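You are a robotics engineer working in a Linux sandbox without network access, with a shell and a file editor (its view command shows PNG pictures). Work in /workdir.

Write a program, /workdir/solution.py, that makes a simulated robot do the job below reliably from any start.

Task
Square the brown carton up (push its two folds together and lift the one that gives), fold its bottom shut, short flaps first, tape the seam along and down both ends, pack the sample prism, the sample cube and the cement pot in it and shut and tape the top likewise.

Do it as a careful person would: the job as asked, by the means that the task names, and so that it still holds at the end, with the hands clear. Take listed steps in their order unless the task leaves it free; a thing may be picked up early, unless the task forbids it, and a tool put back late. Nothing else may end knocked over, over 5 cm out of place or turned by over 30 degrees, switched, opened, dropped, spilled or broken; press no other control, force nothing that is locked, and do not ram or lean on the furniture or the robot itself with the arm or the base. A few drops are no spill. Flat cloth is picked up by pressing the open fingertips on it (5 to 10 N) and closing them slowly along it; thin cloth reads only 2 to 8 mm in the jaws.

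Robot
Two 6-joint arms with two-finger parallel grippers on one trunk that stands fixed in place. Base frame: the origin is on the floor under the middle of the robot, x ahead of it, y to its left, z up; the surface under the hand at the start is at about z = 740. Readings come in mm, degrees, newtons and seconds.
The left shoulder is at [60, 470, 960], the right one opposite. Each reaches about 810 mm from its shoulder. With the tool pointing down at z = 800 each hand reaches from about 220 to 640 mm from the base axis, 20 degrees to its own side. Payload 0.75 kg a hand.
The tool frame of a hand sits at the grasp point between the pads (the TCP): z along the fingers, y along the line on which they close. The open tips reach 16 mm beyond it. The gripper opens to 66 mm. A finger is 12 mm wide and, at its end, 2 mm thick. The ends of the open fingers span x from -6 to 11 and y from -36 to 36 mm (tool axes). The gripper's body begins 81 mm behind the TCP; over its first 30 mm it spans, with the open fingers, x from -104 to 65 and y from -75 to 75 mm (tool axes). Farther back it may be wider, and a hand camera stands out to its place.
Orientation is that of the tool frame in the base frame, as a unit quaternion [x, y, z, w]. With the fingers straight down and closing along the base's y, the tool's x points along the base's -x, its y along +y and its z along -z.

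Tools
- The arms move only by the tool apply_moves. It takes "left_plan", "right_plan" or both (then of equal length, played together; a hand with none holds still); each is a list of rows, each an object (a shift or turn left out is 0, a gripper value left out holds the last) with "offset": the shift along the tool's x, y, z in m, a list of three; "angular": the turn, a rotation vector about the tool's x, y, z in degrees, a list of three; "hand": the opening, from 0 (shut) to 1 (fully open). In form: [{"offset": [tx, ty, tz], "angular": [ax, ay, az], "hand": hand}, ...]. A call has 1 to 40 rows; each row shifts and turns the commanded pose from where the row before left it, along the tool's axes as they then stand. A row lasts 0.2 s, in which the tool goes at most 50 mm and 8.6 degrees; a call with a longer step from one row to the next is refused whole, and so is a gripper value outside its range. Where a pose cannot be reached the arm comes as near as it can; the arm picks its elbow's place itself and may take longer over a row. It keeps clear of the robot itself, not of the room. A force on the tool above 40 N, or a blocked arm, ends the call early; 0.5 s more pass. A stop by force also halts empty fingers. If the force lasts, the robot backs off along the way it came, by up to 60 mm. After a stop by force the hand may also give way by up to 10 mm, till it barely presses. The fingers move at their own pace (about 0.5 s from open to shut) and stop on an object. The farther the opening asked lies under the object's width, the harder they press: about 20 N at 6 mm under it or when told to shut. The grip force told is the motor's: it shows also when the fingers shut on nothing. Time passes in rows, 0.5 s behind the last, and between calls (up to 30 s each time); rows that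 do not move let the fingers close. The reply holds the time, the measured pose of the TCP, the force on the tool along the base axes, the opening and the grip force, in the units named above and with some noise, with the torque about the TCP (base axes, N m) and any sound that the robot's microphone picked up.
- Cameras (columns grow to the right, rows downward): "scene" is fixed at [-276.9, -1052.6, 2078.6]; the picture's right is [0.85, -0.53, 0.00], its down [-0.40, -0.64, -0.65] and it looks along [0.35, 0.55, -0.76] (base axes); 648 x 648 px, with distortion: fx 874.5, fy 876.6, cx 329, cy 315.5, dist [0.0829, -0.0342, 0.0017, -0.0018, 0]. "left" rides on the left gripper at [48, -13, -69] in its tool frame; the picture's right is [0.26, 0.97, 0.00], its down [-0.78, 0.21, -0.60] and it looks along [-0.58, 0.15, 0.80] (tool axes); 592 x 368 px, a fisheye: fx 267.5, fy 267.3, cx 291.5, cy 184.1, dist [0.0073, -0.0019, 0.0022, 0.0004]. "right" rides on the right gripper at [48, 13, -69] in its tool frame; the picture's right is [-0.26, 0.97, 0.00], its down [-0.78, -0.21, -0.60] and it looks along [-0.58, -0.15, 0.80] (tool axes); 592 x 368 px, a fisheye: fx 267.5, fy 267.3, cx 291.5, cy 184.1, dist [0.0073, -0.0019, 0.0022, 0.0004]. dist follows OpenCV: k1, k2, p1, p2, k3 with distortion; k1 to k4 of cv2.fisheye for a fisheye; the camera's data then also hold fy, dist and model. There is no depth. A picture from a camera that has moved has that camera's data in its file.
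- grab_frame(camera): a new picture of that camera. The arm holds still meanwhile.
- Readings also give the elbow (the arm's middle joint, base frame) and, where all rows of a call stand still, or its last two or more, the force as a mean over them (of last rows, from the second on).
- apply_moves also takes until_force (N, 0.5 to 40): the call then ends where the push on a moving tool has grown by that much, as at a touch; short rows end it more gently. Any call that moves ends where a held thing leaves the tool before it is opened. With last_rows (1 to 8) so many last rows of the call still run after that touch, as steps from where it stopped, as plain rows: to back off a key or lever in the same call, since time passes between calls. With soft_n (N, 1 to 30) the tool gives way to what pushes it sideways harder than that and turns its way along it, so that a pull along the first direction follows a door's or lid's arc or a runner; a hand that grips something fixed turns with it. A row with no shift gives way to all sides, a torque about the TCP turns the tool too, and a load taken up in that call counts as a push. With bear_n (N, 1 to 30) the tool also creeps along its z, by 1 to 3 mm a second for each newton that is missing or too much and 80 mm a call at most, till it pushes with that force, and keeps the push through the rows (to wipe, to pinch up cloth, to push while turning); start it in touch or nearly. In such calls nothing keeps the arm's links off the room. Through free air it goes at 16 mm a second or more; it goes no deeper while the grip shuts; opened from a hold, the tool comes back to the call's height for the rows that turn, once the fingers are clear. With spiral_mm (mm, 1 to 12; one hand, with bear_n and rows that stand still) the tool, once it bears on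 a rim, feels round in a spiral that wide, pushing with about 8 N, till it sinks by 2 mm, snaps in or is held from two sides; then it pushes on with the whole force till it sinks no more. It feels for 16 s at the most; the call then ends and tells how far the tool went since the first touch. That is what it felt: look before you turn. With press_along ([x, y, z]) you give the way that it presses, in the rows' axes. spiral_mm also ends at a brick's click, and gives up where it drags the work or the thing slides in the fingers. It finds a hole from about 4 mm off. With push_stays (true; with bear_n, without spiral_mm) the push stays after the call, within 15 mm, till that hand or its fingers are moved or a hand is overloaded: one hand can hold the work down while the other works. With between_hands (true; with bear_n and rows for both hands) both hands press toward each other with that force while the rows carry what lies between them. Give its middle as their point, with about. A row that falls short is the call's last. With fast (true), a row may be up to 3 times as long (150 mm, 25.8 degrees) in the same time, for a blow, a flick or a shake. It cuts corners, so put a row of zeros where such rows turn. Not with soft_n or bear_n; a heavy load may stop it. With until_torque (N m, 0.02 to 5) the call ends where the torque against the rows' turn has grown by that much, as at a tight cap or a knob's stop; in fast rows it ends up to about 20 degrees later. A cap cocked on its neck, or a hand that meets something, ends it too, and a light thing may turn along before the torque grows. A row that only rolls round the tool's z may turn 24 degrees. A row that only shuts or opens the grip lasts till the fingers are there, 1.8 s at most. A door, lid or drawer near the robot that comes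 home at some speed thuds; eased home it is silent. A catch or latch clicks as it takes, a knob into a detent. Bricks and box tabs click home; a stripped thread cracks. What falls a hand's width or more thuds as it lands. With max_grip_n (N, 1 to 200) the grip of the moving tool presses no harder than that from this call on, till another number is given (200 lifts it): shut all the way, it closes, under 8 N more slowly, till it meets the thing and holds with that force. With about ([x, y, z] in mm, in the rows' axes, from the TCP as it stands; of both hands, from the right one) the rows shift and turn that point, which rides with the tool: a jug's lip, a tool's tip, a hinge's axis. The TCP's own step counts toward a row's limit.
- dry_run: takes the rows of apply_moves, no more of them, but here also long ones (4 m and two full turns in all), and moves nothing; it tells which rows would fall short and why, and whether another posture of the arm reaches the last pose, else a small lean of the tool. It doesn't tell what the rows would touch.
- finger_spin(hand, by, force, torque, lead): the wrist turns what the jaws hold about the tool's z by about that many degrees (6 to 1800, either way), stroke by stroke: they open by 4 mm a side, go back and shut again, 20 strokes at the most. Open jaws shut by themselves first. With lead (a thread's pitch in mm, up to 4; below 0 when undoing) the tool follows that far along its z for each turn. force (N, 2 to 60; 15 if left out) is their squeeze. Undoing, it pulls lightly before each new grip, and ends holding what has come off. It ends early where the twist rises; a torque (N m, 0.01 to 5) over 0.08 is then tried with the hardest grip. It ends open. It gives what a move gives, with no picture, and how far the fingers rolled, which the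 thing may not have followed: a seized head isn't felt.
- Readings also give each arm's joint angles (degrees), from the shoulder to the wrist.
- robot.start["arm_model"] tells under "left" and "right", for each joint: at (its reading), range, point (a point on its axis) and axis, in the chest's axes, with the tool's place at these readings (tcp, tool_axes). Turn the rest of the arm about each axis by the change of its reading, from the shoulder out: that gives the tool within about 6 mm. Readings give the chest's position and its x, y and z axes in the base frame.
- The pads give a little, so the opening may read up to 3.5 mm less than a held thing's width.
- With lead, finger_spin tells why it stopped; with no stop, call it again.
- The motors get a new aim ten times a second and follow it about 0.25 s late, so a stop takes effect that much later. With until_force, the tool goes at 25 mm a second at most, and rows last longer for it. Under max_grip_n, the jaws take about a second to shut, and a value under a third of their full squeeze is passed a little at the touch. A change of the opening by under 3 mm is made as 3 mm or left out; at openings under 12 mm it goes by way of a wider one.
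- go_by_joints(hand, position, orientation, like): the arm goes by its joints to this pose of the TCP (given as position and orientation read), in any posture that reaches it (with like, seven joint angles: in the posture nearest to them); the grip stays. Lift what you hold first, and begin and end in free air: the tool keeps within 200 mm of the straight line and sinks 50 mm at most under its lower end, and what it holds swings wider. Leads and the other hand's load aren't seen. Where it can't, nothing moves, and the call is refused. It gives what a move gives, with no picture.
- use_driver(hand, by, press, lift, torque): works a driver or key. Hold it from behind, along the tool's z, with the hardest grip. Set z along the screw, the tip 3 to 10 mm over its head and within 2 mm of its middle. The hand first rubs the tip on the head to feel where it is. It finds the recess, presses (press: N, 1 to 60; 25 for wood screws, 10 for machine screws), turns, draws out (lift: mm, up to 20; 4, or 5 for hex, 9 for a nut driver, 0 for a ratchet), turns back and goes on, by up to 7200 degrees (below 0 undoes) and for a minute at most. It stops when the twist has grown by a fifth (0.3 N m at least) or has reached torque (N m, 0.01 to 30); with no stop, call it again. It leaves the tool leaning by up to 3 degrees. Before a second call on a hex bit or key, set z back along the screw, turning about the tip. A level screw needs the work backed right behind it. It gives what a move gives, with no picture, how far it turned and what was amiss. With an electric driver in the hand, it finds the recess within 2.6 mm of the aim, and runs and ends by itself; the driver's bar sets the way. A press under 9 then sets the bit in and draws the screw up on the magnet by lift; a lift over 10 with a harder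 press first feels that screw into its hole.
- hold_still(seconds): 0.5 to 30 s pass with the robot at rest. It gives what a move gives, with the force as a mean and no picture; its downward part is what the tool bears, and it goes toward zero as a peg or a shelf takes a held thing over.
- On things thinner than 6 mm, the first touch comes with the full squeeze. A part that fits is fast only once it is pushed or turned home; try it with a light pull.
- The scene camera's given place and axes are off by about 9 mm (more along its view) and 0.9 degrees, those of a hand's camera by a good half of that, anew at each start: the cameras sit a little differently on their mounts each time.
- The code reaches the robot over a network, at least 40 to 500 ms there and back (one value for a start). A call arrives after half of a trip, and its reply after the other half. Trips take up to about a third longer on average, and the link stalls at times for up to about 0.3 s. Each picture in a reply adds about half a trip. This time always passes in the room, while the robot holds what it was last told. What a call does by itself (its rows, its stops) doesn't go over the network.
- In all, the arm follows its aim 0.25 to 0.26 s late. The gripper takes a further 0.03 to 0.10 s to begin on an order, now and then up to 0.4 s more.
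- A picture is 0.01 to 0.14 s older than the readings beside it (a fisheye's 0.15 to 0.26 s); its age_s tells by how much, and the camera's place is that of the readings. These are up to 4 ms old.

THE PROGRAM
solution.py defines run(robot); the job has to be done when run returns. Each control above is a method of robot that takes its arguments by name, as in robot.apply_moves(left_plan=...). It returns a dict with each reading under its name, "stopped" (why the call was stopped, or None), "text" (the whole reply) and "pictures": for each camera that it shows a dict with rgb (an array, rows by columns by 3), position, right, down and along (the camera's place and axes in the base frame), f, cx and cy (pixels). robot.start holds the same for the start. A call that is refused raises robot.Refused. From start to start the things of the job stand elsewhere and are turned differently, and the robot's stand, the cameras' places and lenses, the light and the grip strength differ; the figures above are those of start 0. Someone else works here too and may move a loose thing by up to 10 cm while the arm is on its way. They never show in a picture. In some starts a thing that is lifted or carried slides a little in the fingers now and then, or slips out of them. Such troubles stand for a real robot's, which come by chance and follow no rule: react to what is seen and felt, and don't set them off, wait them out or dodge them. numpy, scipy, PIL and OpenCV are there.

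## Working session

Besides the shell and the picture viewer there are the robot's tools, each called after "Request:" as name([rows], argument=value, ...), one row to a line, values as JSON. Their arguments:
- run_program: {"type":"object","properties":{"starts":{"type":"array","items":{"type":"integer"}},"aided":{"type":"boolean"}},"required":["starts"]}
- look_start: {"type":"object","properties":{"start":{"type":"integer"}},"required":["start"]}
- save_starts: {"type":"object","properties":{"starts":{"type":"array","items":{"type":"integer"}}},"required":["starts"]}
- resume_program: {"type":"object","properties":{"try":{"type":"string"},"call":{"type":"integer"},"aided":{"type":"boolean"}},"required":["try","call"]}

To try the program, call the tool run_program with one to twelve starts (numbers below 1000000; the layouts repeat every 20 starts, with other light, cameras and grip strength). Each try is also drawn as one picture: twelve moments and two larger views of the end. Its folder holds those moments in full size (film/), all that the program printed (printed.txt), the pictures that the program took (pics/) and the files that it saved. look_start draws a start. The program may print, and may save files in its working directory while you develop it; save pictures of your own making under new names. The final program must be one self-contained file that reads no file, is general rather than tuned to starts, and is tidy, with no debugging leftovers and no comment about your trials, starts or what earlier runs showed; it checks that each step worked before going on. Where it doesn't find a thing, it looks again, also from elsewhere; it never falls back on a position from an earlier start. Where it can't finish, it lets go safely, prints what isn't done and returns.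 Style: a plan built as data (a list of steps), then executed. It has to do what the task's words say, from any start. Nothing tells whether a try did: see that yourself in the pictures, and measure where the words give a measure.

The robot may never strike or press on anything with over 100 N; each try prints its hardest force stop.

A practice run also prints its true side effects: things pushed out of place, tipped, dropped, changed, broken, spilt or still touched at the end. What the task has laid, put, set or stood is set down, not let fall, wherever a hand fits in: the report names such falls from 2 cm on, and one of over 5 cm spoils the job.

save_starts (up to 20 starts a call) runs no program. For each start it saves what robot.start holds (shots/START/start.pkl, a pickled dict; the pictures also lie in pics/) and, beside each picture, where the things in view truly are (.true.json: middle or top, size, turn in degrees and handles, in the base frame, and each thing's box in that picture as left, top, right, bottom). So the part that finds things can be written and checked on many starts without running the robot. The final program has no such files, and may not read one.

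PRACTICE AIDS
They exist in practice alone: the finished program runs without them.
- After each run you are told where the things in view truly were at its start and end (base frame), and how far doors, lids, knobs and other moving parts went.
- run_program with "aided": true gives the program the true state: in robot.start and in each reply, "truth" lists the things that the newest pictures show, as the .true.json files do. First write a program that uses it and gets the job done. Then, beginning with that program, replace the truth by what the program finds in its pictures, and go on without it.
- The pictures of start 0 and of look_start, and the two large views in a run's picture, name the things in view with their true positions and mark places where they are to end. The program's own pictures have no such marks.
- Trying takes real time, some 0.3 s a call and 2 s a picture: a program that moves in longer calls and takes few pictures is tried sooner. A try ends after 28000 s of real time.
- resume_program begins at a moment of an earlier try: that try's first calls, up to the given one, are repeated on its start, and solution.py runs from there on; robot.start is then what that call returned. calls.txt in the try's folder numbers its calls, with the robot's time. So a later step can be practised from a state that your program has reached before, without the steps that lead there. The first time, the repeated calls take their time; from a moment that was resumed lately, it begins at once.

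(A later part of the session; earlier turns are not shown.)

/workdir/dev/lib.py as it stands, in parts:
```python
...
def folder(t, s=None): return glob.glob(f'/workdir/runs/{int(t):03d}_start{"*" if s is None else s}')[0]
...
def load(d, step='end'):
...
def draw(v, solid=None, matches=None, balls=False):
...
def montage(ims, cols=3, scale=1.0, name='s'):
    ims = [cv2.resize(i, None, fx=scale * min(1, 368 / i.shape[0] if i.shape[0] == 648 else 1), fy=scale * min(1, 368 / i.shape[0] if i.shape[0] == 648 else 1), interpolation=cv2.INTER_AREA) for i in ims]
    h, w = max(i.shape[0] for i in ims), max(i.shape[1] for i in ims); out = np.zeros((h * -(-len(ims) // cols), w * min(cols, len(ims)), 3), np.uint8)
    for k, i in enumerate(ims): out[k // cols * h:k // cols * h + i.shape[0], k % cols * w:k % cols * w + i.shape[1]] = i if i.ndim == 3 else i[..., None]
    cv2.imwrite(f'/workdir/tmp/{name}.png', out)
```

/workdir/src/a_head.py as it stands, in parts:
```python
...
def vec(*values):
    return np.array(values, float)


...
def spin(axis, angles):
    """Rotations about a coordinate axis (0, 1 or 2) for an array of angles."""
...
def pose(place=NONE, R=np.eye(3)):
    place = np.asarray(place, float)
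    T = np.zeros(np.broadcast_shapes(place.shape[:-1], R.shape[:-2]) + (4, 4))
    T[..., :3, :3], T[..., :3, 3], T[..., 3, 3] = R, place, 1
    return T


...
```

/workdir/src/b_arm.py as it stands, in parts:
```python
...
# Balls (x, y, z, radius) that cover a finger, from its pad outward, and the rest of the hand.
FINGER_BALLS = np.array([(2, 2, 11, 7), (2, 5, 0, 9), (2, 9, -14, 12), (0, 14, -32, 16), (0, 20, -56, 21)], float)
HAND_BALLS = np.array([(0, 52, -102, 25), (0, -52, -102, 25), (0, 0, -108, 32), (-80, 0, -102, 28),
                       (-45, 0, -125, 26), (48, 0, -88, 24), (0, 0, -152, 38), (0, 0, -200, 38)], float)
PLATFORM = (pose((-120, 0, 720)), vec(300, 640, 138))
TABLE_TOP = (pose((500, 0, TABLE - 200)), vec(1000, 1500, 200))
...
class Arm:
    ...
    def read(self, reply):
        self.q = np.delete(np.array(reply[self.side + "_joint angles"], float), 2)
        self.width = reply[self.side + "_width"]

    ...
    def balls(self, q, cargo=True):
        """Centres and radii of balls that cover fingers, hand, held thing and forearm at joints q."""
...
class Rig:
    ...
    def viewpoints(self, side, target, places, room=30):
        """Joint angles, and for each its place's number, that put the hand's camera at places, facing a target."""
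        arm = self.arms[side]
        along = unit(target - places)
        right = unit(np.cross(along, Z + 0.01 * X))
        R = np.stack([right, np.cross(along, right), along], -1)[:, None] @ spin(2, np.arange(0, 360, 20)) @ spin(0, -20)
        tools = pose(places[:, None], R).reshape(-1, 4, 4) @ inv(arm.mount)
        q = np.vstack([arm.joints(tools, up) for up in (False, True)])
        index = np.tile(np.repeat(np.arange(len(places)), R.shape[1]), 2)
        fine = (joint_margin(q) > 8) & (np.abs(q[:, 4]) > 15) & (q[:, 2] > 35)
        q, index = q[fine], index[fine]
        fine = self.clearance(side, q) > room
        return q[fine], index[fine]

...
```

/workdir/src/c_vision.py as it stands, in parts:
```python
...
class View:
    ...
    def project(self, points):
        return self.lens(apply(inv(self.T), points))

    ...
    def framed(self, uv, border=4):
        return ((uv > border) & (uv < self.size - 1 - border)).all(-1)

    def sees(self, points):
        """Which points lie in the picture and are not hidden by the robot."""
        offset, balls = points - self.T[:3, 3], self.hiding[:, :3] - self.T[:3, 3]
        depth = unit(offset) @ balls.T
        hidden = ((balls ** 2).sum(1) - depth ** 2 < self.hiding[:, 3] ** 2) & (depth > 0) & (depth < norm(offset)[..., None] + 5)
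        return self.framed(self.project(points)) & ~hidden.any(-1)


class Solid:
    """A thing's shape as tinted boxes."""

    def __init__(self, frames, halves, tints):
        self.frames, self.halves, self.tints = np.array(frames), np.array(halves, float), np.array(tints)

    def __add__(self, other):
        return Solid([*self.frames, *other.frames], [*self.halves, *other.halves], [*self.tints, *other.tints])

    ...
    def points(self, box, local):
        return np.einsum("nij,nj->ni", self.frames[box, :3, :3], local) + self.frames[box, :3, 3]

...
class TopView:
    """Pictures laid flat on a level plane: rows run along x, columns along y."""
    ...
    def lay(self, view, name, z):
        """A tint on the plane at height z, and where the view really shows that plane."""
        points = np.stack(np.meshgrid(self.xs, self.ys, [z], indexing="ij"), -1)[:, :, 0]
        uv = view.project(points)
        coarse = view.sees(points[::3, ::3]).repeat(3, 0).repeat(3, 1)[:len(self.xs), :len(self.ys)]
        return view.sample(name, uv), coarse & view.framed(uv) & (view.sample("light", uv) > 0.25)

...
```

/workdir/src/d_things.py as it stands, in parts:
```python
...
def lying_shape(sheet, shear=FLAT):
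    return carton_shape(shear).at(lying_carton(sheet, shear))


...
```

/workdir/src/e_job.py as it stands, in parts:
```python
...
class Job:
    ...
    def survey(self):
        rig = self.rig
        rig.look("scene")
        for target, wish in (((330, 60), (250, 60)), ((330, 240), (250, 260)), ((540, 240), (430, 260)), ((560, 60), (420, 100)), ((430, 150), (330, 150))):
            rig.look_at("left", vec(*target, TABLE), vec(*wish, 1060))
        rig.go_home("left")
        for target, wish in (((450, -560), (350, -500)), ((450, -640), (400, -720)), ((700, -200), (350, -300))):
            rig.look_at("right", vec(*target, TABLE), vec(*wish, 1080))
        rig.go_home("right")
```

View /workdir/tmp/s.png

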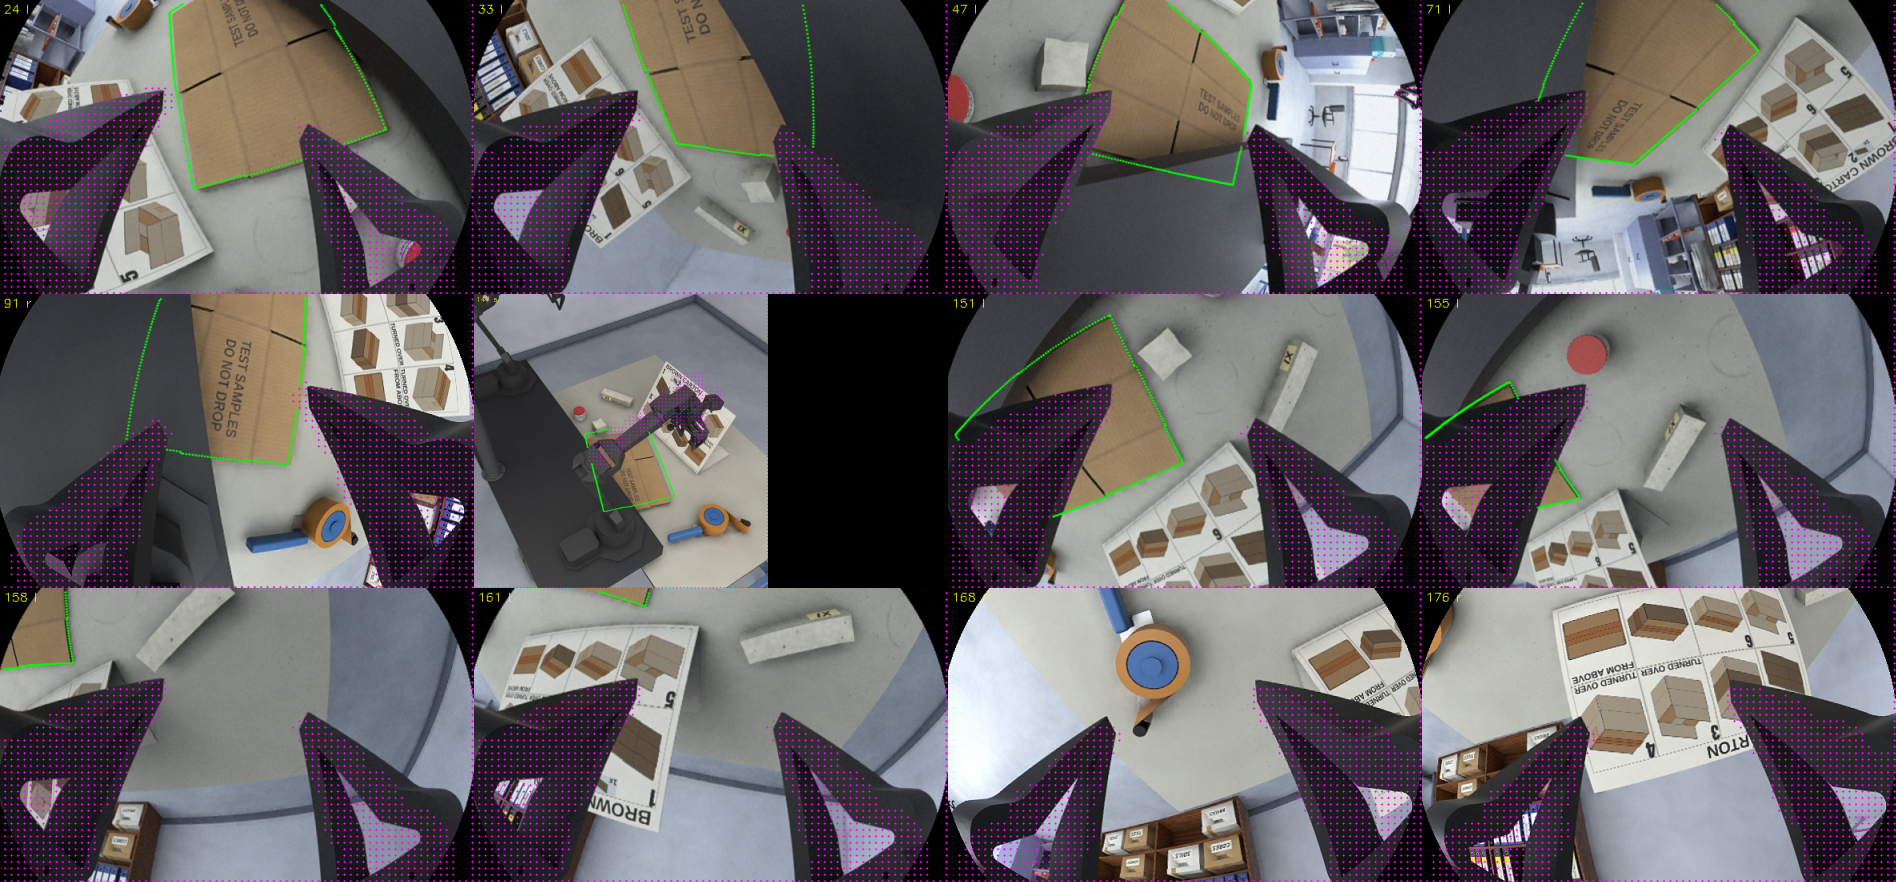

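```bash
cd /workdir; python3 - <<'E'
s=open('src/c_vision.py').read()
s=s.replace('''        return self.framed(self.project(points)) & ~hidden.any(-1)
''','''        eye = self.T[:3, 3]
        crossing = eye + offset * ((PLATFORM_TOP - eye[2]) / np.minimum(offset[..., 2:], -1e-6))
        covered = (points[..., 2] < PLATFORM_TOP) & (crossing[..., 0] < PLATFORM_FRONT) & (np.abs(crossing[..., 1]) < 640)
        return self.framed(self.project(points)) & ~hidden.any(-1) & ~covered
''')
open('src/c_vision.py','w').write(s)
s=open('src/b_arm.py').read()
s=s.replace('''FINGER_BALLS = np.array([(2, 2, 11, 7), (2, 5, 0, 9), (2, 9, -14, 12), (0, 14, -32, 16), (0, 20, -56, 21)], float)''',
'''FINGER_BALLS = np.array([(3, 2, 12, 7), (4, 5, 1, 9), (7, 9, -12, 12), (10, 14, -29, 16), (12, 22, -52, 21),
                         (-10, 14, -40, 16)], float)''')
s=s.replace('''PLATFORM = (pose((-120, 0, 720)), vec(300, 640, 138))''','''PLATFORM_FRONT, PLATFORM_TOP = 172.0, 848.0             # of the slab that the arms stand on
PLATFORM = (pose((PLATFORM_FRONT - 290, 0, PLATFORM_TOP - 130)), vec(300, 640, 140))''')
s=s.replace('spin(0, -20)','spin(0, -14)')
open('src/b_arm.py','w').write(s)
s=open('src/e_job.py').read()
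s=s.replace("(((330, 60), (250, 60)), ((330, 240), (250, 260)), ((540, 240), (430, 260)), ((560, 60), (420, 100)), ((430, 150), (330, 150)))","(((320, 20), (300, 50)), ((310, 230), (290, 240)), ((530, 240), (480, 260)), ((560, 50), (470, 120)), ((430, 140), (390, 170)))")
s=s.replace("(((450, -560), (350, -500)), ((450, -640), (400, -720)), ((700, -200), (350, -300)))","(((450, -560), (400, -500)), ((450, -620), (400, -700)))")
open('src/e_job.py','w').write(s)
E
cat > tmp/t.py <<'E'
exec(open('/workdir/dev/lib.py').read())
job,V=load(folder(63)); ims=[]
for v in [V[i] for i in (6,9,18,-9)]:
    if v.camera!='scene':
        a=job.rig.arms[v.camera]; v.hiding=np.column_stack(a.balls(v.q))[:12]
    ims.append(draw(v,lying_shape(job.sheet),balls=True))
montage(ims,4,.7)
E
python3 tmp/t.py; dev/build
```

```text
(no output)
```

View /workdir/tmp/s.png

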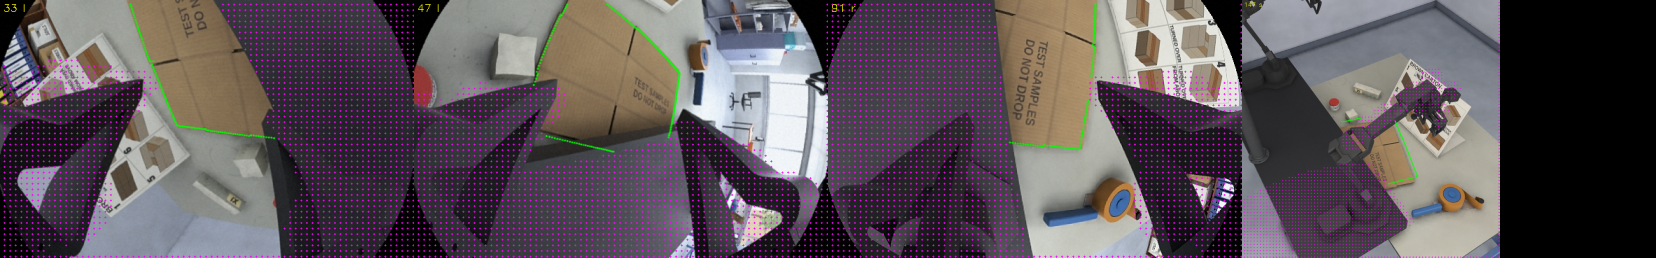

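```bash
cd /workdir; python3 - <<'E'
s=open('src/c_vision.py').read()
a=s.index("        eye = self.T[:3, 3]\n        crossing"); b=s.index("class Solid")
s=s[:a]+'''        hidden, eye = hidden.any(-1), self.T[:3, 3]
        for z in (PLATFORM_TOP, PLATFORM_TOP - 55):
            crossing = eye + offset * ((z - eye[2]) / np.minimum(offset[..., 2:], -1e-6))
            hidden |= (points[..., 2] < z) & (crossing[..., 0] < PLATFORM_FRONT) & (np.abs(crossing[..., 1]) < 640)
        return self.framed(self.project(points)) & ~hidden


'''+s[b:]
open('src/c_vision.py','w').write(s)
E
dev/build
```

```text
(no output)
```

Request:
run_program(starts=[1,2,5,7,11,12,15,19], aided=true)

```text
start 1: the program ran to its end; ended at 222 s after 138 calls; force stops 0; side effects: none; picture: runs/064_start1/film.png
truly, at the start (base frame, mm): brown carton middle [403.0, -170.0, 742.0], turned -65.0 degrees; sample prism middle [548.0, 182.0, 760.0], turned 73.0 degrees; brown carton inside top [358.0, -191.0, 828.0], turned -65.0 degrees; sample cube middle [441.0, 40.0, 765.0], turned 98.0 degrees; cement pot middle [378.0, 191.0, 763.0], turned 21.0 degrees; brown carton left wall middle [388.0, -138.0, 749.0], turned to 2.0 degrees (shut 90.0, open 0.0); brown carton back wall middle [474.0, -324.0, 752.0], turned to 178.0 degrees (shut 90.0, open 0.0); brown carton front bottom flap middle [313.0, -212.0, 742.0], turned to 0.0 degrees (shut 90.0, open 0.0); brown carton left bottom flap middle [302.0, -178.0, 749.0], turned to 0.0 degrees (shut 90.0, open 0.0); brown carton back bottom flap middle [384.0, -366.0, 752.0], turned to 0.0 degrees (shut 90.0, open 0.0); brown carton right wall middle [489.0, -356.0, 745.0], turned to 2.0 degrees (shut 90.0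, open 0.0); brown carton front top flap middle [493.0, -129.0, 742.0], turned to 0.0 degrees (shut 90.0, open 0.0); brown carton left top flap middle [474.0, -98.0, 749.0], turned to 0.0 degrees (shut 90.0, open 0.0); brown carton back top flap middle [564.0, -283.0, 752.0], turned to 0.0 degrees (shut 90.0, open 0.0); brown carton right bottom flap middle [403.0, -396.0, 745.0], turned to -0.0 degrees (shut 90.0, open 0.0); brown carton right top flap middle [575.0, -316.0, 745.0], turned to -0.0 degrees (shut 90.0, open 0.0)
truly, at the end (base frame, mm): brown carton middle [403.0, -170.0, 742.0], turned -65.0 degrees; sample prism middle [548.0, 182.0, 760.0], turned 73.0 degrees; brown carton inside top [358.0, -191.0, 828.0], turned -65.0 degrees; sample cube middle [441.0, 40.0, 765.0], turned 98.0 degrees; cement pot middle [378.0, 191.0, 763.0], turned 21.0 degrees; brown carton back bottom flap middle [384.0, -366.0, 752.0], turned to 0.0 degrees (shut 90.0, open 0.0); brown carton right bottom flap middle [403.0, -396.0, 745.0], turned to -0.0 degrees (shut 90.0, open 0.0)
truly, parts that move: brown carton left wall turns from 90 (shut) to 0 (open) degrees: 2 at the start, 2 to 2 on the way, 2 at the end; brown carton back wall turns from 90 (shut) to 0 (open) degrees: 178 at the start, 178 to 178 on the way, 178 at the end; brown carton front bottom flap turns from 90 (shut) to 0 (open) degrees: 0 at the start, 0 to 0 on the way, 0 at the end; brown carton left bottom flap turns from 90 (shut) to 0 (open) degrees: 0 at the start, 0 to 0 on the way, 0 at the end; brown carton back bottom flap turns from 90 (shut) to 0 (open) degrees: 0 at the start, 0 to 0 on the way, 0 at the end; brown carton right wall turns from 90 (shut) to 0 (open) degrees: 2 at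 the start, 2 to 2 on the way, 2 at the end; brown carton front top flap turns from 90 (shut) to 0 (open) degrees: 0 at the start, 0 to 0 on the way, 0 at the end; brown carton left top flap turns from 90 (shut) to 0 (open) degrees: 0 at the start, 0 to 0 on the way, 0 at the end

start 2: the program ran to its end; ended at 248 s after 154 calls; force stops 0; side effects: none; picture: runs/064_start2/film.png
truly, at the start (base frame, mm): brown carton middle [282.0, -102.0, 742.0], turned -107.0 degrees; sample prism middle [474.0, 245.0, 760.0], turned 47.0 degrees; brown carton inside top [234.0, -88.0, 828.0], turned -107.0 degrees; sample cube middle [303.0, 107.0, 765.0], turned -111.0 degrees; cement pot middle [248.0, 230.0, 763.0], turned 139.0 degrees; brown carton left top flap middle [383.0, -95.0, 749.0], turned to 0.0 degrees (shut 90.0, open 0.0); brown carton left wall middle [292.0, -68.0, 749.0], turned to 2.0 degrees (shut 90.0, open 0.0); brown carton front top flap middle [376.0, -130.0, 742.0], turned to 0.0 degrees (shut 90.0, open 0.0); brown carton left bottom flap middle [201.0, -41.0, 749.0], turned to 0.0 degrees (shut 90.0, open 0.0); brown carton front bottom flap middle [187.0, -74.0, 742.0], turned to 0.0 degrees (shut 90.0, open 0.0); brown carton back top flap middle [328.0, -293.0, 752.0], turned to 0.0 degrees (shut 90.0, open 0.0); brown carton back wall middle [233.0, -265.0, 752.0], turned to 178.0 degrees (shut 90.0, open 0.0); brown carton right top flap middle [314.0, -325.0, 745.0], turned to -0.0 degrees (shut 90.0, open 0.0); brown carton right wall middle [223.0, -299.0, 745.0], turned to 2.0 degrees (shut 90.0, open 0.0); brown carton back bottom flap middle [139.0, -237.0, 752.0], turned to 0.0 degrees (shut 90.0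, open 0.0); leaflet middle [683.0, -131.0, 873.0], turned -82.0 degrees
truly, at the end (base frame, mm): brown carton middle [282.0, -102.0, 742.0], turned -107.0 degrees; sample prism middle [474.0, 245.0, 760.0], turned 47.0 degrees; brown carton inside top [234.0, -88.0, 828.0], turned -107.0 degrees; sample cube middle [303.0, 107.0, 765.0], turned -111.0 degrees; cement pot middle [248.0, 230.0, 763.0], turned 139.0 degrees; blue tape gun middle [359.0, -544.0, 769.0], turned 38.0 degrees; brown carton right top flap middle [314.0, -325.0, 745.0], turned to -0.0 degrees (shut 90.0, open 0.0)
truly, parts that move: brown carton left top flap turns from 90 (shut) to 0 (open) degrees: 0 at the start, 0 to 0 on the way, 0 at the end; brown carton left wall turns from 90 (shut) to 0 (open) degrees: 2 at the start, 2 to 2 on the way, 2 at the end; brown carton front top flap turns from 90 (shut) to 0 (open) degrees: 0 at the start, 0 to 0 on the way, 0 at the end; brown carton left bottom flap turns from 90 (shut) to 0 (open) degrees: 0 at the start, 0 to 0 on the way, 0 at the end; brown carton front bottom flap turns from 90 (shut) to 0 (open) degrees: 0 at the start, 0 to 0 on the way, 0 at the end; brown carton back top flap turns from 90 (shut) to 0 (open) degrees: 0 at the start, 0 to 0 on the way, 0 at the end; brown carton back wall turns from 90 (shut) to 0 (open) degrees: 178 at the start, 178 to 178 on the way, 178 at the end; brown carton right top flap turns from 90 (shut) to 0 (open) degrees: -0 at the start, -0 to -0 on the way, -0 at the end

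start 5: the program ran to its end; ended at 210 s after 149 calls; force stops 0; side effects: none; picture: runs/064_start5/film.png
truly, at the start (base frame, mm): brown carton middle [286.0, -157.0, 742.0], turned -66.0 degrees; sample prism middle [571.0, 40.0, 760.0], turned -162.0 degrees; brown carton inside top [240.0, -177.0, 828.0], turned -66.0 degrees; sample cube middle [393.0, 43.0, 765.0], turned 62.0 degrees; cement pot middle [323.0, 146.0, 763.0], turned -66.0 degrees; brown carton back wall middle [354.0, -313.0, 752.0], turned to 178.0 degrees (shut 90.0, open 0.0); brown carton right wall middle [368.0, -345.0, 745.0], turned to 2.0 degrees (shut 90.0, open 0.0); brown carton back top flap middle [444.0, -273.0, 752.0], turned to 0.0 degrees (shut 90.0, open 0.0); brown carton right top flap middle [455.0, -307.0, 745.0], turned to -0.0 degrees (shut 90.0, open 0.0); brown carton left top flap middle [359.0, -87.0, 749.0], turned to 0.0 degrees (shut 90.0, open 0.0); brown carton back bottom flap middle [263.0, -352.0, 752.0], turned to 0.0 degrees (shut 90.0, open 0.0); brown carton right bottom flap middle [281.0, -383.0, 745.0], turned to -0.0 degrees (shut 90.0, open 0.0); brown carton left wall middle [272.0, -125.0, 749.0], turned to 2.0 degrees (shut 90.0, open 0.0); brown carton front top flap middle [376.0, -117.0, 742.0], turned to 0.0 degrees (shut 90.0, open 0.0); blue tape gun middle [441.0, -536.0, 769.0], turned 9.0 degrees; brown carton left bottom flap middle [185.0, -163.0, 749.0], turned to 0.0 degrees (shut 90.0, open 0.0)
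truly, at the end (base frame, mm): brown carton middle [286.0, -157.0, 742.0], turned -66.0 degrees; sample prism middle [571.0, 40.0, 760.0], turned -162.0 degrees; brown carton inside top [240.0, -177.0, 828.0], turned -66.0 degrees; sample cube middle [393.0, 43.0, 765.0], turned 62.0 degrees; cement pot middle [323.0, 146.0, 763.0], turned -66.0 degrees; blue tape gun middle [441.0, -536.0, 769.0], turned 9.0 degrees; brown carton right bottom flap middle [281.0, -383.0, 745.0], turned to -0.0 degrees (shut 90.0, open 0.0); brown carton back bottom flap middle [263.0, -352.0, 752.0], turned to 0.0 degrees (shut 90.0, open 0.0); brown carton right wall middle [368.0, -345.0, 745.0], turned to 2.0 degrees (shut 90.0, open 0.0); brown carton back wall middle [354.0, -313.0, 752.0], turned to 178.0 degrees (shut 90.0, open 0.0)
truly, parts that move: brown carton back wall turns from 90 (shut) to 0 (open) degrees: 178 at the start, 178 to 178 on the way, 178 at the end; brown carton right wall turns from 90 (shut) to 0 (open) degrees: 2 at the start, 2 to 2 on the way, 2 at the end; brown carton back top flap turns from 90 (shut) to 0 (open) degrees: 0 at the start, 0 to 0 on the way, 0 at the end; brown carton right top flap turns from 90 (shut) to 0 (open) degrees: -0 at the start, -0 to -0 on the way, -0 at the end; brown carton left top flap turns from 90 (shut) to 0 (open) degrees: 0 at the start, 0 to 0 on the way, 0 at the end; brown carton back bottom flap turns from 90 (shut) to 0 (open) degrees: 0 at the start, 0 to 0 on the way, 0 at the end; brown carton right bottom flap turns from 90 (shut) to 0 (open) degrees: -0 at the start, -0 to -0 on the way, -0 at the end; brown carton left wall turns from 90 (shut) to 0 (open) degrees: 2 at the start, 2 to 2 on the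 way, 2 at the end

start 7: the program ran to its end; ended at 250 s after 152 calls; force stops 0; side effects: none; picture: runs/064_start7/film.png
truly, at the start (base frame, mm): brown carton middle [307.0, -143.0, 742.0], turned -81.0 degrees; sample prism middle [466.0, 32.0, 760.0], turned -65.0 degrees; brown carton inside top [258.0, -151.0, 828.0], turned -81.0 degrees; sample cube middle [611.0, 36.0, 765.0], turned -141.0 degrees; cement pot middle [461.0, 192.0, 763.0], turned -106.0 degrees; brown carton left top flap middle [395.0, -93.0, 749.0], turned to 0.0 degrees (shut 90.0, open 0.0); brown carton left wall middle [301.0, -108.0, 749.0], turned to 2.0 degrees (shut 90.0, open 0.0); brown carton left bottom flap middle [208.0, -124.0, 749.0], turned to 0.0 degrees (shut 90.0, open 0.0); brown carton front bottom flap middle [209.0, -159.0, 742.0], turned to 0.0 degrees (shut 90.0, open 0.0); brown carton front top flap middle [404.0, -127.0, 742.0], turned to 0.0 degrees (shut 90.0, open 0.0); brown carton back wall middle [334.0, -311.0, 752.0], turned to 178.0 degrees (shut 90.0, open 0.0); brown carton back bottom flap middle [236.0, -327.0, 752.0], turned to 0.0 degrees (shut 90.0, open 0.0); brown carton back top flap middle [432.0, -295.0, 752.0], turned to 0.0 degrees (shut 90.0, open 0.0)
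truly, at the end (base frame, mm): brown carton middle [307.0, -143.0, 742.0], turned -81.0 degrees; sample prism middle [466.0, 32.0, 760.0], turned -65.0 degrees; brown carton inside top [258.0, -151.0, 828.0], turned -81.0 degrees; sample cube middle [611.0, 36.0, 765.0], turned -141.0 degrees; cement pot middle [461.0, 192.0, 763.0], turned -106.0 degrees; brown carton back wall middle [334.0, -311.0, 752.0], turned to 178.0 degrees (shut 90.0, open 0.0)
truly, parts that move: brown carton left top flap turns from 90 (shut) to 0 (open) degrees: 0 at the start, 0 to 0 on the way, 0 at the end; brown carton left wall turns from 90 (shut) to 0 (open) degrees: 2 at the start, 2 to 2 on the way, 2 at the end; brown carton left bottom flap turns from 90 (shut) to 0 (open) degrees: 0 at the start, 0 to 0 on the way, 0 at the end; brown carton front bottom flap turns from 90 (shut) to 0 (open) degrees: 0 at the start, 0 to 0 on the way, 0 at the end; brown carton front top flap turns from 90 (shut) to 0 (open) degrees: 0 at the start, 0 to 0 on the way, 0 at the end; brown carton back wall turns from 90 (shut) to 0 (open) degrees: 178 at the start, 178 to 178 on the way, 178 at the end; brown carton back bottom flap turns from 90 (shut) to 0 (open) degrees: 0 at the start, 0 to 0 on the way, 0 at the end; brown carton back top flap turns from 90 (shut) to 0 (open) degrees: 0 at the start, 0 to 0 on the way, 0 at the end

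start 11: the program ran to its end; ended at 207 s after 137 calls; force stops 0; side effects: none; picture: runs/064_start11/film.png
truly, at the start (base frame, mm): brown carton middle [428.0, -152.0, 742.0], turned -99.0 degrees; sample prism middle [659.0, 99.0, 760.0], turned 51.0 degrees; brown carton inside top [379.0, -144.0, 828.0], turned -99.0 degrees; sample cube middle [403.0, 93.0, 765.0], turned 10.0 degrees; cement pot middle [538.0, 189.0, 763.0], turned 44.0 degrees; brown carton left bottom flap middle [340.0, -102.0, 749.0], turned to 0.0 degrees (shut 90.0, open 0.0); brown carton front bottom flap middle [330.0, -136.0, 742.0], turned to 0.0 degrees (shut 90.0, open 0.0); brown carton back bottom flap middle [304.0, -304.0, 752.0], turned to 0.0 degrees (shut 90.0, open 0.0); brown carton left wall middle [434.0, -117.0, 749.0], turned to 2.0 degrees (shut 90.0, open 0.0); brown carton back wall middle [402.0, -320.0, 752.0], turned to 178.0 degrees (shut 90.0, open 0.0); brown carton left top flap middle [527.0, -132.0, 749.0], turned to 0.0 degrees (shut 90.0, open 0.0); brown carton front top flap middle [526.0, -167.0, 742.0], turned to 0.0 degrees (shut 90.0, open 0.0); brown carton back top flap middle [500.0, -335.0, 752.0], turned to 0.0 degrees (shut 90.0, open 0.0)
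truly, at the end (base frame, mm): brown carton middle [428.0, -152.0, 742.0], turned -99.0 degrees; sample prism middle [659.0, 99.0, 760.0], turned 51.0 degrees; brown carton inside top [379.0, -144.0, 828.0], turned -99.0 degrees; sample cube middle [403.0, 93.0, 765.0], turned 10.0 degrees; cement pot middle [538.0, 189.0, 763.0], turned 44.0 degrees; blue tape gun middle [431.0, -580.0, 769.0], turned 10.0 degrees; brown carton back wall middle [402.0, -320.0, 752.0], turned to 178.0 degrees (shut 90.0, open 0.0); brown carton back bottom flap middle [304.0, -304.0, 752.0], turned to 0.0 degrees (shut 90.0, open 0.0)
truly, parts that move: brown carton left bottom flap turns from 90 (shut) to 0 (open) degrees: 0 at the start, 0 to 0 on the way, 0 at the end; brown carton front bottom flap turns from 90 (shut) to 0 (open) degrees: 0 at the start, 0 to 0 on the way, 0 at the end; brown carton back bottom flap turns from 90 (shut) to 0 (open) degrees: 0 at the start, 0 to 0 on the way, 0 at the end; brown carton left wall turns from 90 (shut) to 0 (open) degrees: 2 at the start, 2 to 2 on the way, 2 at the end; brown carton back wall turns from 90 (shut) to 0 (open) degrees: 178 at the start, 178 to 178 on the way, 178 at the end; brown carton left top flap turns from 90 (shut) to 0 (open) degrees: 0 at the start, 0 to 0 on the way, 0 at the end; brown carton front top flap turns from 90 (shut) to 0 (open) degrees: 0 at the start, 0 to 0 on the way, 0 at the end; brown carton back top flap turns from 90 (shut) to 0 (open) degrees: 0 at the start, 0 to 0 on the way, 0 at the end

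start 12: the program ran to its end; ended at 198 s after 177 calls; force stops 0; side effects: none; picture: runs/064_start12/film.png
truly, at the start (base frame, mm): brown carton middle [264.0, -231.0, 742.0], turned -101.0 degrees; sample prism middle [405.0, 203.0, 760.0], turned 169.0 degrees; brown carton inside top [215.0, -222.0, 828.0], turned -101.0 degrees; sample cube middle [340.0, -43.0, 765.0], turned -169.0 degrees; cement pot middle [319.0, 97.0, 763.0], turned 141.0 degrees; brown carton left wall middle [271.0, -197.0, 749.0], turned to 2.0 degrees (shut 90.0, open 0.0); brown carton left top flap middle [364.0, -216.0, 749.0], turned to 0.0 degrees (shut 90.0, open 0.0); brown carton front top flap middle [361.0, -251.0, 742.0], turned to 0.0 degrees (shut 90.0, open 0.0); brown carton back top flap middle [327.0, -417.0, 752.0], turned to 0.0 degrees (shut 90.0, open 0.0); brown carton back wall middle [230.0, -398.0, 752.0], turned to 178.0 degrees (shut 90.0, open 0.0); brown carton left bottom flap middle [177.0, -178.0, 749.0], turned to 0.0 degrees (shut 90.0, open 0.0); brown carton right top flap middle [316.0, -451.0, 745.0], turned to -0.0 degrees (shut 90.0, open 0.0); brown carton right wall middle [223.0, -433.0, 745.0], turned to 2.0 degrees (shut 90.0, open 0.0); brown carton front bottom flap middle [167.0, -212.0, 742.0], turned to 0.0 degrees (shut 90.0, open 0.0); brown carton back bottom flap middle [133.0, -378.0, 752.0], turned to 0.0 degrees (shut 90.0, open 0.0); leaflet middle [636.0, -195.0, 873.0], turned -69.0 degrees
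truly, at the end (base frame, mm): brown carton middle [264.0, -231.0, 742.0], turned -101.0 degrees; sample prism middle [405.0, 203.0, 760.0], turned 169.0 degrees; brown carton inside top [215.0, -222.0, 828.0], turned -101.0 degrees; sample cube middle [340.0, -43.0, 765.0], turned -169.0 degrees; cement pot middle [319.0, 97.0, 763.0], turned 141.0 degrees; brown carton back top flap middle [327.0, -417.0, 752.0], turned to 0.0 degrees (shut 90.0, open 0.0); brown carton right top flap middle [316.0, -451.0, 745.0], turned to -0.0 degrees (shut 90.0, open 0.0); brown carton back wall middle [230.0, -398.0, 752.0], turned to 178.0 degrees (shut 90.0, open 0.0); brown carton right wall middle [223.0, -433.0, 745.0], turned to 2.0 degrees (shut 90.0, open 0.0)
truly, parts that move: brown carton left wall turns from 90 (shut) to 0 (open) degrees: 2 at the start, 2 to 2 on the way, 2 at the end; brown carton left top flap turns from 90 (shut) to 0 (open) degrees: 0 at the start, 0 to 0 on the way, 0 at the end; brown carton front top flap turns from 90 (shut) to 0 (open) degrees: 0 at the start, 0 to 0 on the way, 0 at the end; brown carton back top flap turns from 90 (shut) to 0 (open) degrees: 0 at the start, 0 to 0 on the way, 0 at the end; brown carton back wall turns from 90 (shut) to 0 (open) degrees: 178 at the start, 178 to 178 on the way, 178 at the end; brown carton left bottom flap turns from 90 (shut) to 0 (open) degrees: 0 at the start, 0 to 0 on the way, 0 at the end; brown carton right top flap turns from 90 (shut) to 0 (open) degrees: -0 at the start, -0 to -0 on the way, -0 at the end; brown carton right wall turns from 90 (shut) to 0 (open) degrees: 2 at the start, 2 to 2 on the way, 2 at the end

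start 15: the program ran to its end; ended at 203 s after 148 calls; force stops 0; side effects: none; picture: runs/064_start15/film.png
truly, at the start (base frame, mm): brown carton middle [361.0, -83.0, 742.0], turned -91.0 degrees; sample prism middle [458.0, 196.0, 760.0], turned -2.0 degrees; brown carton inside top [312.0, -82.0, 828.0], turned -91.0 degrees; sample cube middle [271.0, 109.0, 765.0], turned 8.0 degrees; cement pot middle [365.0, 288.0, 763.0], turned 68.0 degrees; brown carton left wall middle [362.0, -48.0, 749.0], turned to 2.0 degrees (shut 90.0, open 0.0); brown carton left bottom flap middle [267.0, -46.0, 749.0], turned to 0.0 degrees (shut 90.0, open 0.0); brown carton front bottom flap middle [263.0, -81.0, 742.0], turned to 0.0 degrees (shut 90.0, open 0.0); brown carton back wall middle [358.0, -253.0, 752.0], turned to 178.0 degrees (shut 90.0, open 0.0); brown carton left top flap middle [457.0, -50.0, 749.0], turned to 0.0 degrees (shut 90.0, open 0.0); brown carton front top flap middle [460.0, -85.0, 742.0], turned to 0.0 degrees (shut 90.0, open 0.0); brown carton back bottom flap middle [259.0, -251.0, 752.0], turned to 0.0 degrees (shut 90.0, open 0.0); brown carton back top flap middle [457.0, -255.0, 752.0], turned to 0.0 degrees (shut 90.0, open 0.0); leaflet middle [746.0, -94.0, 873.0], turned -105.0 degrees
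truly, at the end (base frame, mm): brown carton middle [361.0, -83.0, 742.0], turned -91.0 degrees; sample prism middle [458.0, 196.0, 760.0], turned -2.0 degrees; brown carton inside top [312.0, -82.0, 828.0], turned -91.0 degrees; sample cube middle [271.0, 109.0, 765.0], turned 8.0 degrees; cement pot middle [365.0, 288.0, 763.0], turned 68.0 degrees
truly, parts that move: brown carton left wall turns from 90 (shut) to 0 (open) degrees: 2 at the start, 2 to 2 on the way, 2 at the end; brown carton left bottom flap turns from 90 (shut) to 0 (open) degrees: 0 at the start, 0 to 0 on the way, 0 at the end; brown carton front bottom flap turns from 90 (shut) to 0 (open) degrees: 0 at the start, 0 to 0 on the way, 0 at the end; brown carton back wall turns from 90 (shut) to 0 (open) degrees: 178 at the start, 178 to 178 on the way, 178 at the end; brown carton left top flap turns from 90 (shut) to 0 (open) degrees: 0 at the start, 0 to 0 on the way, 0 at the end; brown carton front top flap turns from 90 (shut) to 0 (open) degrees: 0 at the start, 0 to 0 on the way, 0 at the end; brown carton back bottom flap turns from 90 (shut) to 0 (open) degrees: 0 at the start, 0 to 0 on the way, 0 at the end; brown carton back top flap turns from 90 (shut) to 0 (open) degrees: 0 at the start, 0 to 0 on the way, 0 at the end

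start 19: the program ran to its end; ended at 226 s after 132 calls; force stops 0; side effects: none; picture: runs/064_start19/film.png
truly, at the start (base frame, mm): sample prism middle [418.0, -19.0, 760.0], turned 159.0 degrees; brown carton inside top [474.0, -206.0, 828.0], turned -92.0 degrees; sample cube middle [592.0, 47.0, 765.0], turned 9.0 degrees; cement pot middle [469.0, 83.0, 763.0], turned -14.0 degrees; brown carton back bottom flap middle [420.0, -374.0, 752.0], turned to 0.0 degrees (shut 90.0, open 0.0); brown carton back wall middle [519.0, -377.0, 752.0], turned to 178.0 degrees (shut 90.0, open 0.0); brown carton right bottom flap middle [423.0, -409.0, 745.0], turned to -0.0 degrees (shut 90.0, open 0.0); brown carton right wall middle [518.0, -412.0, 745.0], turned to 2.0 degrees (shut 90.0, open 0.0); brown carton back top flap middle [618.0, -380.0, 752.0], turned to 0.0 degrees (shut 90.0, open 0.0); brown carton right top flap middle [613.0, -415.0, 745.0], turned to -0.0 degrees (shut 90.0, open 0.0); brown carton left bottom flap middle [430.0, -169.0, 749.0], turned to 0.0 degrees (shut 90.0, open 0.0); brown carton front bottom flap middle [425.0, -204.0, 742.0], turned to 0.0 degrees (shut 90.0, open 0.0); brown carton left wall middle [525.0, -172.0, 749.0], turned to 2.0 degrees (shut 90.0, open 0.0); blue tape gun middle [426.0, -657.0, 769.0], turned 5.0 degrees; brown carton front top flap middle [623.0, -210.0, 742.0], turned to 0.0 degrees (shut 90.0, open 0.0); brown carton left top flap middle [620.0, -175.0, 749.0], turned to 0.0 degrees (shut 90.0, open 0.0)
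truly, at the end (base frame, mm): brown carton middle [524.0, -207.0, 742.0], turned -92.0 degrees; sample prism middle [418.0, -19.0, 760.0], turned 159.0 degrees; brown carton inside top [474.0, -206.0, 828.0], turned -92.0 degrees; sample cube middle [592.0, 47.0, 765.0], turned 9.0 degrees; cement pot middle [469.0, 83.0, 763.0], turned -14.0 degrees; brown carton back bottom flap middle [420.0, -374.0, 752.0], turned to 0.0 degrees (shut 90.0, open 0.0); brown carton right bottom flap middle [423.0, -409.0, 745.0], turned to -0.0 degrees (shut 90.0, open 0.0)
truly, parts that move: brown carton back bottom flap turns from 90 (shut) to 0 (open) degrees: 0 at the start, 0 to 0 on the way, 0 at the end; brown carton back wall turns from 90 (shut) to 0 (open) degrees: 178 at the start, 178 to 178 on the way, 178 at the end; brown carton right bottom flap turns from 90 (shut) to 0 (open) degrees: -0 at the start, -0 to -0 on the way, -0 at the end; brown carton right wall turns from 90 (shut) to 0 (open) degrees: 2 at the start, 2 to 2 on the way, 2 at the end; brown carton back top flap turns from 90 (shut) to 0 (open) degrees: 0 at the start, 0 to 0 on the way, 0 at the end; brown carton right top flap turns from 90 (shut) to 0 (open) degrees: -0 at the start, -0 to -0 on the way, -0 at the end; brown carton left bottom flap turns from 90 (shut) to 0 (open) degrees: 0 at the start, 0 to 0 on the way, 0 at the end; brown carton front bottom flap turns from 90 (shut) to 0 (open) degrees: 0 at the start, 0 to 0 on the way, 0 at the end
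```

```bash
cd /workdir; for s in 1 2 5 7 11 12 15 19; do echo "-- $s refused $(dev/lg 64 $s | grep -c refused) rejected $(dev/lg 64 $s | grep sight | awk '$5<0.7||$4<40' | wc -l) $(dev/lg 64 $s | grep 'sight scene'| cut -d' ' -f5-)"; dev/lg 64 $s | grep -E 'agreement|fine sheet|!|Trace' | sed 's/1\.  */1 /g'| cut -c1-150; done; cat > tmp/t.py <<'E'
exec(open('/workdir/dev/lib.py').read())
ims=[]
for s in (1,2,5,7,11,12,15,19):
    job,V=load(folder(64,s)); V=[v for v in V if v.step=='survey' and v.camera=='left']
    P=TopView((180,760),(-160,480),2); tot=0;w=0
    for v in V:
        g,sh=P.lay(v,'grey',785); g=g-np.median(g[sh]); tot=tot+g*sh; w=w+sh
    ims.append(np.clip(128+400*tot/np.maximum(w,1),0,255).astype(np.uint8)[::-1,::-1])
montage(ims,4,1.2)
E
python3 tmp/t.py
```

```text
-- 1 refused 0 rejected 0 scene 174 1.0
[111]   agreement [1 1 1 1 1 0.99 1 1 1 1 1 1 1 1 1 0.99 1 1 1 1 1 1 1 ] rms 0.46
[111] fine sheet [ 398.37 -165.54] -64.89 ('true', [403.0, -170.0], -65.0, 0)
-- 2 refused 12 rejected 0 scene 103 0.98
[115]   agreement [1 0.98 1 1 0.99 1 1 1 1 1 1 1 1 0.92 0.94 1 0.   0.94 1 1 1 1 1 ] rms 0.83
[115] fine sheet [277.72 -98.6 ] -106.16 ('true', [282.0, -102.0], -107.0, 37)
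-- 5 refused 9 rejected 0 scene 136 1.0
[113]   agreement [1 1 1 1 1 1 1 1 1 1 1 1 1 1 0.99 1 1 1 1 1 1 0.98 0.99] rms 0.45
[113] fine sheet [ 282.85 -157.44] -66.34 ('true', [286.0, -157.0], -66.0, 0)
-- 7 refused 9 rejected 0 scene 184 0.93
[116]   agreement [0.96 1 1 0.99 1 0.98 1 1 0.97 0.97 0.98 1 1 1 1 1 1 1 0.93 0.09 0.99 0.99 1 ] rms 0.89
[116] fine sheet [ 314.33 -142.23] -80.8 ('true', [307.0, -143.0], -81.0, 0)
-- 11 refused 3 rejected 0 scene 74 0.97
[108]   agreement [1 1 1 1 1 1 1 1 1 1 1 0.97 1 0.99 1 1 1 0.98 1 1 1 1 0.98] rms 0.51
[108] fine sheet [ 429.06 -157.01] -99.43 ('true', [428.0, -152.0], -99.0, 0)
-- 12 refused 30 rejected 0 scene 97 1.0
[122]   agreement [1 1 1 1 1 1 0.99 1 1 1 1 1 0.98 0.98 1 1 1 1 1 1 1 ] rms 0.37
[122] fine sheet [ 263.85 -234.78] -101.7 ('true', [264.0, -231.0], -101.0, 19)
-- 15 refused 6 rejected 0 scene 63 0.81
[115]   agreement [1 1 1 1 1 1 1 1 1 1 0.99 1 1 1 1 1 1 1 1 0.99 1 1 1 ] rms 0.42
[115] fine sheet [367.34 -82.38] -90.88 ('true', [361.0, -83.0], -91.0, 0)
-- 19 refused 0 rejected 0 scene 221 1.0
[107]   agreement [1 1 1 0.99 1 1 1 1 1 0.95 1 1 1 1 1 1 1 1 0.99 1 1 1 1 ] rms 0.42
[107] fine sheet [ 522.48 -203.91] -91.46 ('true', [524.0, -207.0], -92.0, 0)
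```

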